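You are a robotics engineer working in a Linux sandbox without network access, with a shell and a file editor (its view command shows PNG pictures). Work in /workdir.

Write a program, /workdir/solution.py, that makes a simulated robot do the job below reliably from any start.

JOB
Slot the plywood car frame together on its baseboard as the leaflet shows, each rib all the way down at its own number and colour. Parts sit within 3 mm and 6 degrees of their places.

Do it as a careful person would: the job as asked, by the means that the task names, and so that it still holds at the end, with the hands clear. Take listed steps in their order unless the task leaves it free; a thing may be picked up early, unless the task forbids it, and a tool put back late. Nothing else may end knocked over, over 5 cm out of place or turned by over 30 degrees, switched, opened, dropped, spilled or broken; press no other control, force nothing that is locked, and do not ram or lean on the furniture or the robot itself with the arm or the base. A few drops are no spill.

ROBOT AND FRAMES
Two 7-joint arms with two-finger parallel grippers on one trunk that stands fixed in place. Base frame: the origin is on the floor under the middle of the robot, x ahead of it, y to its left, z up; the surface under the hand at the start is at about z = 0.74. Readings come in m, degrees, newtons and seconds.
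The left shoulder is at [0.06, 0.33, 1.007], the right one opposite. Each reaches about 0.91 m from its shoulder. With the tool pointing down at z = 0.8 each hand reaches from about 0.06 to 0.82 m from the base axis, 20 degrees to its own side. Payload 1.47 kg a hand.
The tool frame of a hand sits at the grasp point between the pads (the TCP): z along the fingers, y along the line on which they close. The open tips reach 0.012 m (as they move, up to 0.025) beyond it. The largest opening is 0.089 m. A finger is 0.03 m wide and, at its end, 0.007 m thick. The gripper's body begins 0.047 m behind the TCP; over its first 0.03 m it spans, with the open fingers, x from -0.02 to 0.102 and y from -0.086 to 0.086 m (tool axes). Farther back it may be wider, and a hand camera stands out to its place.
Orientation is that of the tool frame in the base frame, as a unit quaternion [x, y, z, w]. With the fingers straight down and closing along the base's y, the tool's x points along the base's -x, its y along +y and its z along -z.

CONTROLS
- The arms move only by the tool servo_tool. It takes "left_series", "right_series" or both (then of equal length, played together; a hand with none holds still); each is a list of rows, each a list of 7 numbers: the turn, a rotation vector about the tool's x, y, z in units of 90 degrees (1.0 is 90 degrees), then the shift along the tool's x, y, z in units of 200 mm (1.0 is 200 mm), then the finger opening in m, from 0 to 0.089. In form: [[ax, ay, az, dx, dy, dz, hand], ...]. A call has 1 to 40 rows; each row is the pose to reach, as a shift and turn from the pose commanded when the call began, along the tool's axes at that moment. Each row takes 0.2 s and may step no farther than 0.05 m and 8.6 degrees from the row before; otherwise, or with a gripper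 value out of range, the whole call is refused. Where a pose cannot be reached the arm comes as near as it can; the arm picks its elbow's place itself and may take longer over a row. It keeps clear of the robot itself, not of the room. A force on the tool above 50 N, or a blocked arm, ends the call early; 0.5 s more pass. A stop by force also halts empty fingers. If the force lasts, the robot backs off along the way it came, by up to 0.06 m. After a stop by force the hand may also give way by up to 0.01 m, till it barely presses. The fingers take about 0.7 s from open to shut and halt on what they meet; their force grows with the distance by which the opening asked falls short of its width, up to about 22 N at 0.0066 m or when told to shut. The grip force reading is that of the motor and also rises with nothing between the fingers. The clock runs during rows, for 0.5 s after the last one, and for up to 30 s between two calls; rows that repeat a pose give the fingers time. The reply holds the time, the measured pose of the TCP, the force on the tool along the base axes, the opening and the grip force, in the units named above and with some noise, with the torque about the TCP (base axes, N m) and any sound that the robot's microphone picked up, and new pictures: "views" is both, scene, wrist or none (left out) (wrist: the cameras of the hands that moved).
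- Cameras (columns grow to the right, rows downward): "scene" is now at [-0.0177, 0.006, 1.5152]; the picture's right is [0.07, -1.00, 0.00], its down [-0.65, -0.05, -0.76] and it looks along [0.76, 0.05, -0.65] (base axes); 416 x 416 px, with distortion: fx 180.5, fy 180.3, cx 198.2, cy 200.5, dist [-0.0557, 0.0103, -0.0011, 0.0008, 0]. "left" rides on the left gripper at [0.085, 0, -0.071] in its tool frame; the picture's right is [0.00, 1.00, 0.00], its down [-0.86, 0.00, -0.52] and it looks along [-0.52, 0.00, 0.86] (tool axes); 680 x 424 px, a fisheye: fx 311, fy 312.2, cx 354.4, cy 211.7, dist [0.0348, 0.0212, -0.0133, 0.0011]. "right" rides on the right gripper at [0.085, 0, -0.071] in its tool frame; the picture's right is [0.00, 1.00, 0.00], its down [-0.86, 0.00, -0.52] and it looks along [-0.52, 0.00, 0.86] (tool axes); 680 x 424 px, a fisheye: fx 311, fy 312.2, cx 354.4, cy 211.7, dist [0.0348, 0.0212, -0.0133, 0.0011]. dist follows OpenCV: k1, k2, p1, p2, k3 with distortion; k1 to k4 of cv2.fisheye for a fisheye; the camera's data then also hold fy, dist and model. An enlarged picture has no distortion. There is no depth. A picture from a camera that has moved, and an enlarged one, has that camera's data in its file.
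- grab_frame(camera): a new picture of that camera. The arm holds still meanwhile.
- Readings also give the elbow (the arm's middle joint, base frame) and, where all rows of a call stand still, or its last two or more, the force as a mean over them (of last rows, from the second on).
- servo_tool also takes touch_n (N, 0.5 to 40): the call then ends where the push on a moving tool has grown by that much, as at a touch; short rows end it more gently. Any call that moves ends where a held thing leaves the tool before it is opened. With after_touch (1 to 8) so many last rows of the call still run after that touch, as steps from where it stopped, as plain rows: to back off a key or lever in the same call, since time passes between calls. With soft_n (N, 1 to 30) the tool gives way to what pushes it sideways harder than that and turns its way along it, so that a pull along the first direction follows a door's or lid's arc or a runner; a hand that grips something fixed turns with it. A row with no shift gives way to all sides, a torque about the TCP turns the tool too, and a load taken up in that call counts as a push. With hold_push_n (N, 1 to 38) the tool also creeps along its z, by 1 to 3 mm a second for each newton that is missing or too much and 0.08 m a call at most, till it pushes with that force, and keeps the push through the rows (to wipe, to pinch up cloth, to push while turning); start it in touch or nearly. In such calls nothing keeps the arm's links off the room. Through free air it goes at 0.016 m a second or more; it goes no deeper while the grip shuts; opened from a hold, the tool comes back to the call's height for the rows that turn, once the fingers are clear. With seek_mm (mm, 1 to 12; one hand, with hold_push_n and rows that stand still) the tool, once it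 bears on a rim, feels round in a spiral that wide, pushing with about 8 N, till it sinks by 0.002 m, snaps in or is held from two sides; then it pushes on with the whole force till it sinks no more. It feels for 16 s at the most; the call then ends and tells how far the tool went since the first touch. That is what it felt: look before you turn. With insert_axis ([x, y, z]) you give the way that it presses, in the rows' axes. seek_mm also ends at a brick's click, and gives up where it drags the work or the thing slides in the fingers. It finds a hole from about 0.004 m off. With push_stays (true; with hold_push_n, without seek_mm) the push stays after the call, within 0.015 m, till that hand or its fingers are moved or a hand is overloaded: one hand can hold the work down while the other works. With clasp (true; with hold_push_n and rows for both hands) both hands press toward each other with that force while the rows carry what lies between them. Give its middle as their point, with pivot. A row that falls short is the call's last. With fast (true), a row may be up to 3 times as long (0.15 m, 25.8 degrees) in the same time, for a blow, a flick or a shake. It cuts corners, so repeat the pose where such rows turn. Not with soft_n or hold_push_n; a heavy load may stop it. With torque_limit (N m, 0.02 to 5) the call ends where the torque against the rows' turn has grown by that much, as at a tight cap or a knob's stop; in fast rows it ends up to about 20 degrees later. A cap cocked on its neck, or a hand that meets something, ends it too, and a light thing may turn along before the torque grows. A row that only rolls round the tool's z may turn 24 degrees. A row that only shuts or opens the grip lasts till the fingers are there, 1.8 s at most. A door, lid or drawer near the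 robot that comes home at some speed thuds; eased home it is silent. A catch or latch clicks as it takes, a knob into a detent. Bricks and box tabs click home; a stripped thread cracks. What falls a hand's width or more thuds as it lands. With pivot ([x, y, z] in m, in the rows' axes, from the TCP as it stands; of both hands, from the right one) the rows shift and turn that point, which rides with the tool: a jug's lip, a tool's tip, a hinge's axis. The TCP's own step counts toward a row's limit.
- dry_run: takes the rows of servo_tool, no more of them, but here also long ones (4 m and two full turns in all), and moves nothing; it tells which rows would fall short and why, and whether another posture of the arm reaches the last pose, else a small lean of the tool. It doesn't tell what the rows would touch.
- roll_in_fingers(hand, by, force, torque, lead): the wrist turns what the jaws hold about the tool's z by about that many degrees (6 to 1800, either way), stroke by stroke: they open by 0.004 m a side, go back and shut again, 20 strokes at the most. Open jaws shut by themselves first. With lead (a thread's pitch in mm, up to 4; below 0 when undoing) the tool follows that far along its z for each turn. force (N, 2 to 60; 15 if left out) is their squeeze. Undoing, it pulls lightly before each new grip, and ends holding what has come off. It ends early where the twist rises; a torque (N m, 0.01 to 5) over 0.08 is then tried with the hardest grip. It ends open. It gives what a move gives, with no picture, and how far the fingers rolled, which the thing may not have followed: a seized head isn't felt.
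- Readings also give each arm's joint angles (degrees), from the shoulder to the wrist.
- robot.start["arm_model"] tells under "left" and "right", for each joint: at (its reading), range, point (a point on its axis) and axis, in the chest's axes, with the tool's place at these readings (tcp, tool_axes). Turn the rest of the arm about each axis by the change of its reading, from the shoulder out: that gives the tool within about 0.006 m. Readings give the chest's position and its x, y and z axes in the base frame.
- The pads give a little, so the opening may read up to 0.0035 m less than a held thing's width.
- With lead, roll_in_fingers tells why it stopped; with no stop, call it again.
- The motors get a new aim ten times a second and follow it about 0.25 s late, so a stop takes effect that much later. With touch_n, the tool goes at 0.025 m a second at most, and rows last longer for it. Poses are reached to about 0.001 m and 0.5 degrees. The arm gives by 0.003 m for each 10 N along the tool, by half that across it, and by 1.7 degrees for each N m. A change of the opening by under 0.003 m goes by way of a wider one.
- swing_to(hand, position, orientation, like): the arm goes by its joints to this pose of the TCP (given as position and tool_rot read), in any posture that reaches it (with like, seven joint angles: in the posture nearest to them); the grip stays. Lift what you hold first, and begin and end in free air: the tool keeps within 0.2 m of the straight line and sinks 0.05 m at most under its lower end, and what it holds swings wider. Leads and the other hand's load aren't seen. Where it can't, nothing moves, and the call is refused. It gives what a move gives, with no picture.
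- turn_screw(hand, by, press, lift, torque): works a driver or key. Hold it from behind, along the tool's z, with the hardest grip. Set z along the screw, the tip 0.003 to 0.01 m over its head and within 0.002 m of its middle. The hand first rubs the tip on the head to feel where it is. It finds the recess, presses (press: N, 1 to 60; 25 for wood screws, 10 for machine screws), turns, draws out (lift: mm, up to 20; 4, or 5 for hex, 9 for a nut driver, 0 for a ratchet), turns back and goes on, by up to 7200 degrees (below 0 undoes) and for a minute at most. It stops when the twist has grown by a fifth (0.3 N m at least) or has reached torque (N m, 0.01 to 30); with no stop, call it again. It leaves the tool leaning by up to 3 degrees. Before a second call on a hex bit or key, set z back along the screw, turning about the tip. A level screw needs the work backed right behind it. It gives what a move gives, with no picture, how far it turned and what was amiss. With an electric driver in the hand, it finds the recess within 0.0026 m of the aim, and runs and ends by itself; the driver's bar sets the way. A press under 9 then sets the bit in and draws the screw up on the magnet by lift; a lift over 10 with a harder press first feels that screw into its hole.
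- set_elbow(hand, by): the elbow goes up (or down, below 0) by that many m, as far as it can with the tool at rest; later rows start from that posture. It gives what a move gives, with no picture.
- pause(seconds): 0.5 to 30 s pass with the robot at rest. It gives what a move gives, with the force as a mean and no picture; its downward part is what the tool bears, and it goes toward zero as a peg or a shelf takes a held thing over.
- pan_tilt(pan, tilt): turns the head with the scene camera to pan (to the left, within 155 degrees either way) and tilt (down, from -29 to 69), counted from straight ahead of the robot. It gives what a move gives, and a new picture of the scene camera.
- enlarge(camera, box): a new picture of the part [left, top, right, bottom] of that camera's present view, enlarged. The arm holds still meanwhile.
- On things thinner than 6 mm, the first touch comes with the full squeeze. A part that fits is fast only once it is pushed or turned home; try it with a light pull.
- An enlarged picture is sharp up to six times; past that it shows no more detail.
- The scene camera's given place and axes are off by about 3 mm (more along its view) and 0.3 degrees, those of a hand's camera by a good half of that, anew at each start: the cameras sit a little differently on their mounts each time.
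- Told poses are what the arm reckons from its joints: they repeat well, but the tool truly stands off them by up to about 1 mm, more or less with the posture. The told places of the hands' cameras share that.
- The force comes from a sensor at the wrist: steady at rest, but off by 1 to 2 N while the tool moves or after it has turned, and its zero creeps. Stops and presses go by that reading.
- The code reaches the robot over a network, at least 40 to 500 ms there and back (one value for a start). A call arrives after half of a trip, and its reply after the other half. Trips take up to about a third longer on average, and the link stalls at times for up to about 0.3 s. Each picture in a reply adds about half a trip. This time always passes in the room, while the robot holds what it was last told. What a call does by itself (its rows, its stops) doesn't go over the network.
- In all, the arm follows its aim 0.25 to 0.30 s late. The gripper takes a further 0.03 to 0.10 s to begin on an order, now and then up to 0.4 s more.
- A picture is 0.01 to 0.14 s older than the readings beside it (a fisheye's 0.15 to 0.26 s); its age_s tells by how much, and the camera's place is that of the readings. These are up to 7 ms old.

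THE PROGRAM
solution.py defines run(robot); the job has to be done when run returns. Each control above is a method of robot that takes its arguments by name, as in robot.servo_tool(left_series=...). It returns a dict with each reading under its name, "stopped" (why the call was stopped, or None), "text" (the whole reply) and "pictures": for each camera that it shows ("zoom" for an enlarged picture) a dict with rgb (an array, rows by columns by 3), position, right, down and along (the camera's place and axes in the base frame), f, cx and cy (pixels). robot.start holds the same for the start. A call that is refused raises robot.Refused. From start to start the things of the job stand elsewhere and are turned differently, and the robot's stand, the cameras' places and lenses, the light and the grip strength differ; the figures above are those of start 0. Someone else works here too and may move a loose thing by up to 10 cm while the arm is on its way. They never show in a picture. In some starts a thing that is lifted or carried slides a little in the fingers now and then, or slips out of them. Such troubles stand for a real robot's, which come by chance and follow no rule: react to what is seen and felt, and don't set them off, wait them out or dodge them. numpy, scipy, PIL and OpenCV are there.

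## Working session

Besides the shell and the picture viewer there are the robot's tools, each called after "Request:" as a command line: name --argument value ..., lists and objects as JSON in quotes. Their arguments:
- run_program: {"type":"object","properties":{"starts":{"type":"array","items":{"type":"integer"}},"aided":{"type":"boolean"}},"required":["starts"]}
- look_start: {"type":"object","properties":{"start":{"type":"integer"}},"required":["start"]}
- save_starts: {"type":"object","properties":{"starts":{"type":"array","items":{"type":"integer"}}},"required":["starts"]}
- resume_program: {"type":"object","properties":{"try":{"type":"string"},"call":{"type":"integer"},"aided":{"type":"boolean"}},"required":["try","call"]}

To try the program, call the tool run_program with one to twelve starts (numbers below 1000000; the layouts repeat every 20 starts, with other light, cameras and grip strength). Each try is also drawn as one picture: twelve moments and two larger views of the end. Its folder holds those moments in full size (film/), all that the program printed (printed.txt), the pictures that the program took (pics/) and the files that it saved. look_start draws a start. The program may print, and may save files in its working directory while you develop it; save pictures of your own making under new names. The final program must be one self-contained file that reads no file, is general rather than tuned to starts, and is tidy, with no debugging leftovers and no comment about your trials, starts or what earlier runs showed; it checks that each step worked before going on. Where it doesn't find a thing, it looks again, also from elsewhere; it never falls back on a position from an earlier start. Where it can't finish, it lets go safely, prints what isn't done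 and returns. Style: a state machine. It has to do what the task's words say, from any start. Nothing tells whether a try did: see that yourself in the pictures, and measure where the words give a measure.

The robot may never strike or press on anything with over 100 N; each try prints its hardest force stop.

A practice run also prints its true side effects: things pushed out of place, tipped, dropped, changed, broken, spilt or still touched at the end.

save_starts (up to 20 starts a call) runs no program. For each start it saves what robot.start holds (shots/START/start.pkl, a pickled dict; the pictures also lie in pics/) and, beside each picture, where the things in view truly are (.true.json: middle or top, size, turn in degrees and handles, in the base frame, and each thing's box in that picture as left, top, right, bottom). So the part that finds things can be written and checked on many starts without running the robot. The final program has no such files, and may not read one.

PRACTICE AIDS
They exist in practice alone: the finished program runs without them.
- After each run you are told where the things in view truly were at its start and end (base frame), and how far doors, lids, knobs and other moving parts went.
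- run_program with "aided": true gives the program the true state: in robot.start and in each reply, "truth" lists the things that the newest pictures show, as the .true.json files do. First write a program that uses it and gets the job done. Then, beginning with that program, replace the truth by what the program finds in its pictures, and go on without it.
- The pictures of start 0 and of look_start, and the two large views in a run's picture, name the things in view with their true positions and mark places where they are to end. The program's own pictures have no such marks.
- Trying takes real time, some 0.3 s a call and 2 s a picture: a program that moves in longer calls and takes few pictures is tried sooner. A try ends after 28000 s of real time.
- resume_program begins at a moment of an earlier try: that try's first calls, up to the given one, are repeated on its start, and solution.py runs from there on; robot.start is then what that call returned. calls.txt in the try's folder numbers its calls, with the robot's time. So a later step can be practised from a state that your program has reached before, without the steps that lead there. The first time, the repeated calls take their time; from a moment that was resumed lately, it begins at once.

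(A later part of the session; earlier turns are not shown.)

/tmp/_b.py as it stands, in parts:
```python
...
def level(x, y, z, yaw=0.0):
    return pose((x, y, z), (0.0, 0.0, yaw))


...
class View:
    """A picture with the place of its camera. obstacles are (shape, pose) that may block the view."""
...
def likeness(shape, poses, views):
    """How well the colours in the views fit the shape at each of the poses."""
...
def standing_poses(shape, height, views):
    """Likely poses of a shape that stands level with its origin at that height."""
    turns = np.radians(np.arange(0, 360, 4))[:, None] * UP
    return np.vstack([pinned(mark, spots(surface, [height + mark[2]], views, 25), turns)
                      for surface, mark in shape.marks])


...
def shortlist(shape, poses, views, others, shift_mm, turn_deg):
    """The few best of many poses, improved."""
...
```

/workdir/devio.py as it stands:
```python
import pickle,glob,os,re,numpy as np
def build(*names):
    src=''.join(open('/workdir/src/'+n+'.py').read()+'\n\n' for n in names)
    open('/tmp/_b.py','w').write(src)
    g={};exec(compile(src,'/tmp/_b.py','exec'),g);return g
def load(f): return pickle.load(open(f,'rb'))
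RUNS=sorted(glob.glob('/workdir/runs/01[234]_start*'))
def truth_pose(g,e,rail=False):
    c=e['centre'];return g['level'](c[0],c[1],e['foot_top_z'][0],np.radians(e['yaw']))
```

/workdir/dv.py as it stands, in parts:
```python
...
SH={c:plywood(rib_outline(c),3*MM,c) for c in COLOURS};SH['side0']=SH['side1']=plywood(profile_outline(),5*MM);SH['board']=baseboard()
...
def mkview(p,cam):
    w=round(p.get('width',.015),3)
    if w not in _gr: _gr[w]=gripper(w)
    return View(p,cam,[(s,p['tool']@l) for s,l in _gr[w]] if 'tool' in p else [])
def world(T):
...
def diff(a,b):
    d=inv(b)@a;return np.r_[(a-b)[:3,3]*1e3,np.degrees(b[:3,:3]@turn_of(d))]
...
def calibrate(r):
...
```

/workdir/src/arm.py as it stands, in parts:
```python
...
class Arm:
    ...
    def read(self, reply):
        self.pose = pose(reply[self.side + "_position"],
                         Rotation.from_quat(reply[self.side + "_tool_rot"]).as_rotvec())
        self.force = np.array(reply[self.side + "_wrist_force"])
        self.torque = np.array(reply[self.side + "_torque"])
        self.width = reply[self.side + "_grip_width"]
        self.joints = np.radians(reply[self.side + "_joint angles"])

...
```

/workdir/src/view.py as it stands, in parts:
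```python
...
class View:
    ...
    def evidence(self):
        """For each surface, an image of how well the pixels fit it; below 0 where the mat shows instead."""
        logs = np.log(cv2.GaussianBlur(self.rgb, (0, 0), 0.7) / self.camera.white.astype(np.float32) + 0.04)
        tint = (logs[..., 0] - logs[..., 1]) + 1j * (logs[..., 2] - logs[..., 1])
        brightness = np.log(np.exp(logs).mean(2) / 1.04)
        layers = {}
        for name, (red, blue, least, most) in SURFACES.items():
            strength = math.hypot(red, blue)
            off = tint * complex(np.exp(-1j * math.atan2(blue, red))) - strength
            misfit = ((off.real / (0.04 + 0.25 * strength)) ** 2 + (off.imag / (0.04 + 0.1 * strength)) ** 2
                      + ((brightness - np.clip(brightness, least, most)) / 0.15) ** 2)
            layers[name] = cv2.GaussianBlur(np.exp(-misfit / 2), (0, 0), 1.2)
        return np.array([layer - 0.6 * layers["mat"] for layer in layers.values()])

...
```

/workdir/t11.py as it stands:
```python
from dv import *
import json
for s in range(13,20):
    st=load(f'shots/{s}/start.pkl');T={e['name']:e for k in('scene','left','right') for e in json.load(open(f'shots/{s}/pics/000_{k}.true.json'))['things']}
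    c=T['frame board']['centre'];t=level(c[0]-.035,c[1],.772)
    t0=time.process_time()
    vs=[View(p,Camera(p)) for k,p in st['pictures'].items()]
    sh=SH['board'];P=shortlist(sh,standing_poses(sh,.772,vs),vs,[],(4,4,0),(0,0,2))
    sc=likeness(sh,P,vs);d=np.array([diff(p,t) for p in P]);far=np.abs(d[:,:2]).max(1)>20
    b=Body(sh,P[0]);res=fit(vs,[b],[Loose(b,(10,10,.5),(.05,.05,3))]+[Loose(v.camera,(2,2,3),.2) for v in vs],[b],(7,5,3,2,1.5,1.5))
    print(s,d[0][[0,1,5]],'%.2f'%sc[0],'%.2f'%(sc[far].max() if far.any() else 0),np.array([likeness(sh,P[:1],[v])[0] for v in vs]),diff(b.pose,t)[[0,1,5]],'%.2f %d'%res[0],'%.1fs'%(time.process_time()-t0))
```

View /workdir/v/a.png

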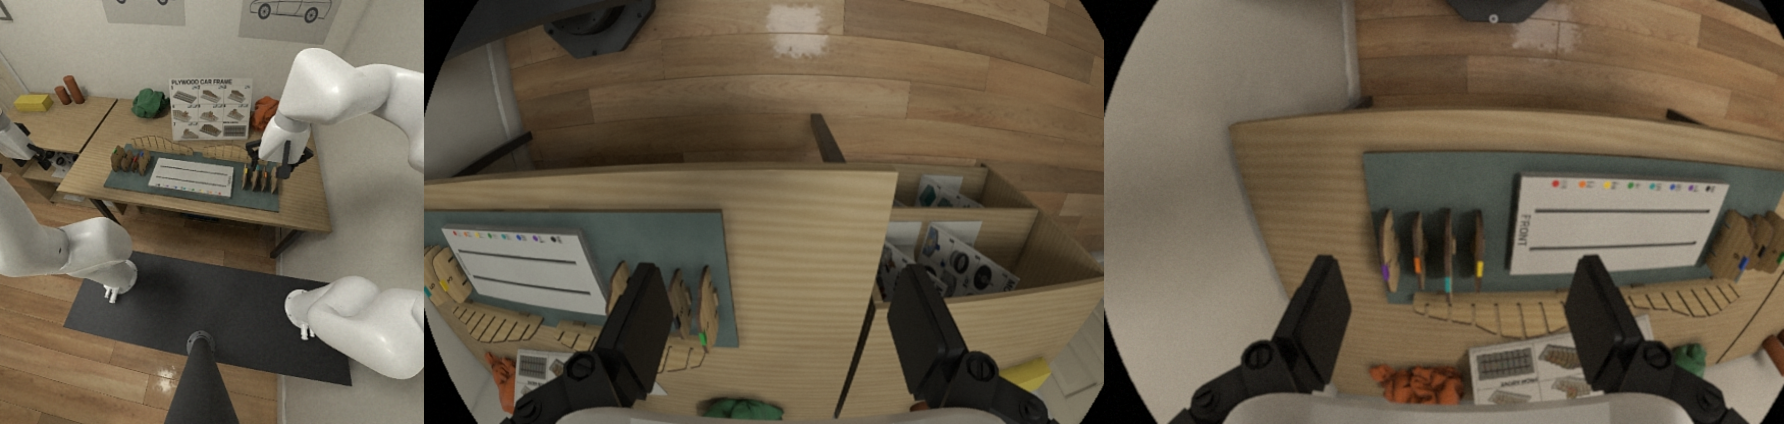

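```bash
cd /workdir; sed -i "s/c=T\['frame board'\]\['centre'\];t=level(c\[0\]-.035,c\[1\],.772)/c=T['blue taped rib']['centre'];t=level(c[0]-.035,c[1]-.245,.772)/" t11.py; python t11.py; cat > t12.py <<'E'
from dv import *
for r in RUNS[::2]:
    C=calibrate(r);t0=time.process_time()
    ps=[load(f'{r}/{k}.pkl') for k in('left_viewA','right_viewA','0side0_viewB')]
    s=int(r.split('start')[1])
    vs=[mkview(p,C[p['side']]) for p in ps]
    import json
    for k in('left','right'):
        p=json.load(open(f'{r}/pics/000_{k}.json'));p['rgb']=cv2.imread(f'{r}/pics/000_{k}.png')[...,::-1].copy();vs.append(View(p,C[k]))
    B=world(ps[2]['truth']);line=r[-7:]+' '
    for n in ('side0',)+COLOURS:
        sh=SH[n];P=shortlist(sh,standing_poses(sh,.752,vs),vs,[B['board']],(6,2,0),(0,0,2));sc=likeness(sh,P,vs)
        d=np.array([min((diff(p@f,B[m].pose) for m in((n,) if n!='side0' else('side0','side1')) for f in([np.eye(4)] if n=='side0' else[np.eye(4),level(0,0,0,np.pi)])),key=lambda d:np.abs(d).max()) for p in P]);far=np.abs(d[:,[0,1,5]]).max(1)>12
        line+=f"| {n[:3]} {np.abs(d[0][[0,1,5]]).max():.0f} {sc[0]:.1f}/{sc[far].max() if far.any() else 0:.1f}"
    print(line,'%.1fs'%(time.process_time()-t0))
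E
python t12.py
```

```text
13 [-2.73 -2.4  -0.25] 0.69 0.48 [0.09 0.42 0.26] [-0.34 -0.14 -0.07] 0.86 601 0.7s
14 [-1.2   2.19  0.11] 1.29 0.43 [0.08 0.43 0.49] [-2.07 -0.5   0.16] 0.95 635 0.7s
15 [-1.8   0.53  0.16] 1.37 0.49 [0.04 0.48 0.6 ] [-3.35 -1.6   0.18] 0.95 635 0.7s
16 [-1.15 -3.52 -0.04] 1.12 0.43 [0.02 0.59 0.66] [-0.84 -2.74  0.16] 0.93 635 0.7s
17 [-1.18  0.23  0.19] 1.15 0.45 [0.04 0.38 0.57] [-1.79 -2.9   0.12] 0.98 669 0.6s
18 [-2.09 -1.33  0.14] 1.35 0.64 [0.06 0.6  0.76] [-1.58 -1.26  0.16] 0.93 657 0.7s
19 [-3.99  0.53  0.24] 0.98 0.53 [0.02 0.49 0.58] [-2.41 -0.96  0.17] 0.89 635 0.7s
_start4 | sid 317 0.6/0.6| red 1 0.9/0.6| ora 2 0.7/0.6| yel 0 0.7/0.5| gre 2 0.9/0.0| tea 0 0.6/0.5| blu 1 0.9/0.3| pur 0 0.9/0.6| bla 2 0.9/0.5 6.8s
_start0 | sid 312 0.6/0.6| red 1 0.9/0.6| ora 1 0.8/0.4| yel 1 0.7/0.4| gre 1 0.8/0.0| tea 1 0.6/0.4| blu 1 0.8/0.0| pur 1 0.8/0.5| bla 373 0.5/0.5 6.5s
start13 | sid 335 0.5/0.5| red 3 0.8/0.6| ora 1 0.6/0.6| yel 1 0.6/0.5| gre 2 0.9/0.5| tea 2 0.4/0.3| blu 2 0.8/0.5| pur 1 0.6/0.5| bla 1 0.9/0.6 6.2s
_start5 | sid 372 0.5/0.5| red 1 1.0/0.7| ora 1 0.6/0.5| yel 634 0.5/0.5| gre 2 0.9/0.5| tea 2 0.5/0.3| blu 1 0.9/0.0| pur 625 0.5/0.5| bla 385 0.6/0.6 6.9s
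_start1 | sid 1 0.6/0.5| red 1 0.8/0.5| ora 1 0.8/0.4| yel 1 0.7/0.4| gre 1 0.8/0.0| tea 0 0.7/0.4| blu 0 0.9/0.0| pur 1 0.8/0.5| bla 1 0.8/0.5 6.9s
start12 | sid 304 0.5/0.5| red 2 0.8/0.5| ora 2 0.7/0.4| yel 1 0.6/0.4| gre 2 0.7/0.5| tea 1 0.6/0.3| blu 2 0.9/0.3| pur 1 0.7/0.5| bla 2 0.8/0.5 6.6s
start15 | sid 90 0.5/0.5| red 1 1.0/0.5| ora 0 0.8/0.4| yel 1 0.7/0.4| gre 3 0.9/0.0| tea 1 0.7/0.4| blu 0 1.1/0.0| pur 0 0.9/0.5| bla 1 1.0/0.6 6.1s
start17 | sid 2 0.7/0.6| red 1 1.0/0.6| ora 0 0.8/0.6| yel 1 0.7/0.6| gre 1 1.1/0.0| tea 1 0.7/0.4| blu 0 1.1/0.4| pur 1 0.8/0.6| bla 1 1.0/0.6 6.8s
start19 | sid 2 0.6/0.5| red 1 0.9/0.5| ora 1 0.7/0.4| yel 1 0.6/0.4| gre 2 0.8/0.5| tea 1 0.6/0.3| blu 1 0.8/0.0| pur 1 0.8/0.5| bla 1 0.9/0.5 7.2s
_start7 | sid 1 0.5/0.5| red 1 1.0/0.7| ora 2 0.7/0.4| yel 0 0.7/0.5| gre 1 0.9/0.5| tea 1 0.6/0.4| blu 1 0.9/0.2| pur 2 0.7/0.5| bla 2 1.0/0.5 7.2s
```

```bash
cd /workdir; python - <<'E'
s=open('src/view.py').read()
s=s.replace('''            layers[name] = cv2.GaussianBlur(np.exp(-misfit / 2), (0, 0), 1.2)
''','''            layer = cv2.GaussianBlur(np.exp(-misfit / 2), (0, 0), 1.2)
            if name not in ("white", "mat"):  # a wide expanse of that colour is table, floor or cloth
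                layer -= cv2.blur(layer, (61, 61)) * (0.7 if name == "wood" else 1.0)
            layers[name] = layer
''')
open('src/view.py','w').write(s)
E
python t12.py
```

```text
_start4 | sid 1 0.3/0.3| red 1 0.7/0.0| ora 2 0.6/0.2| yel 0 0.6/0.2| gre 2 0.7/0.0| tea 0 0.5/0.3| blu 1 0.7/0.3| pur 0 0.6/0.3| bla 2 0.6/0.2 6.0s
_start0 | sid 3 0.3/0.3| red 1 0.7/0.4| ora 1 0.6/0.4| yel 1 0.6/0.2| gre 1 0.6/0.3| tea 1 0.5/0.3| blu 1 0.6/0.2| pur 2 0.6/0.3| bla 1 0.7/0.2 5.7s
start13 | sid 3 0.3/0.2| red 3 0.6/0.3| ora 1 0.5/0.3| yel 1 0.5/0.3| gre 2 0.7/0.3| tea 2 0.4/0.1| blu 2 0.6/0.1| pur 1 0.4/0.2| bla 1 0.7/0.2 5.8s
_start5 | sid 2 0.3/0.3| red 1 0.7/0.4| ora 2 0.5/0.3| yel 3 0.4/0.3| gre 2 0.7/0.3| tea 2 0.4/0.2| blu 1 0.8/0.0| pur 625 0.4/0.4| bla 1 0.6/0.3 5.9s
_start1 | sid 1 0.4/0.3| red 1 0.7/0.4| ora 1 0.6/0.2| yel 1 0.6/0.2| gre 1 0.6/0.0| tea 0 0.5/0.2| blu 1 0.7/0.0| pur 1 0.6/0.3| bla 1 0.7/0.2 5.8s
start12 | sid 2 0.3/0.3| red 2 0.6/0.3| ora 2 0.5/0.3| yel 1 0.5/0.3| gre 2 0.6/0.0| tea 1 0.5/0.2| blu 2 0.7/0.2| pur 1 0.5/0.3| bla 1 0.6/0.2 5.9s
start15 | sid 2 0.3/0.3| red 1 0.8/0.4| ora 0 0.7/0.2| yel 1 0.6/0.2| gre 3 0.7/0.0| tea 1 0.5/0.3| blu 0 0.9/0.2| pur 0 0.6/0.4| bla 1 0.8/0.2 6.0s
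start17 | sid 2 0.4/0.3| red 1 0.9/0.3| ora 0 0.6/0.2| yel 1 0.6/0.3| gre 1 0.9/0.0| tea 0 0.6/0.3| blu 0 0.9/0.4| pur 1 0.6/0.4| bla 1 0.8/0.2 6.0s
start19 | sid 3 0.3/0.3| red 1 0.7/0.3| ora 1 0.6/0.3| yel 1 0.5/0.2| gre 2 0.6/0.3| tea 1 0.5/0.2| blu 1 0.6/0.0| pur 1 0.6/0.3| bla 1 0.7/0.2 6.5s
_start7 | sid 1 0.3/0.3| red 1 0.8/0.5| ora 2 0.6/0.2| yel 0 0.6/0.3| gre 1 0.7/0.3| tea 1 0.5/0.2| blu 1 0.8/0.2| pur 1 0.5/0.4| bla 2 0.8/0.2 6.7s
```

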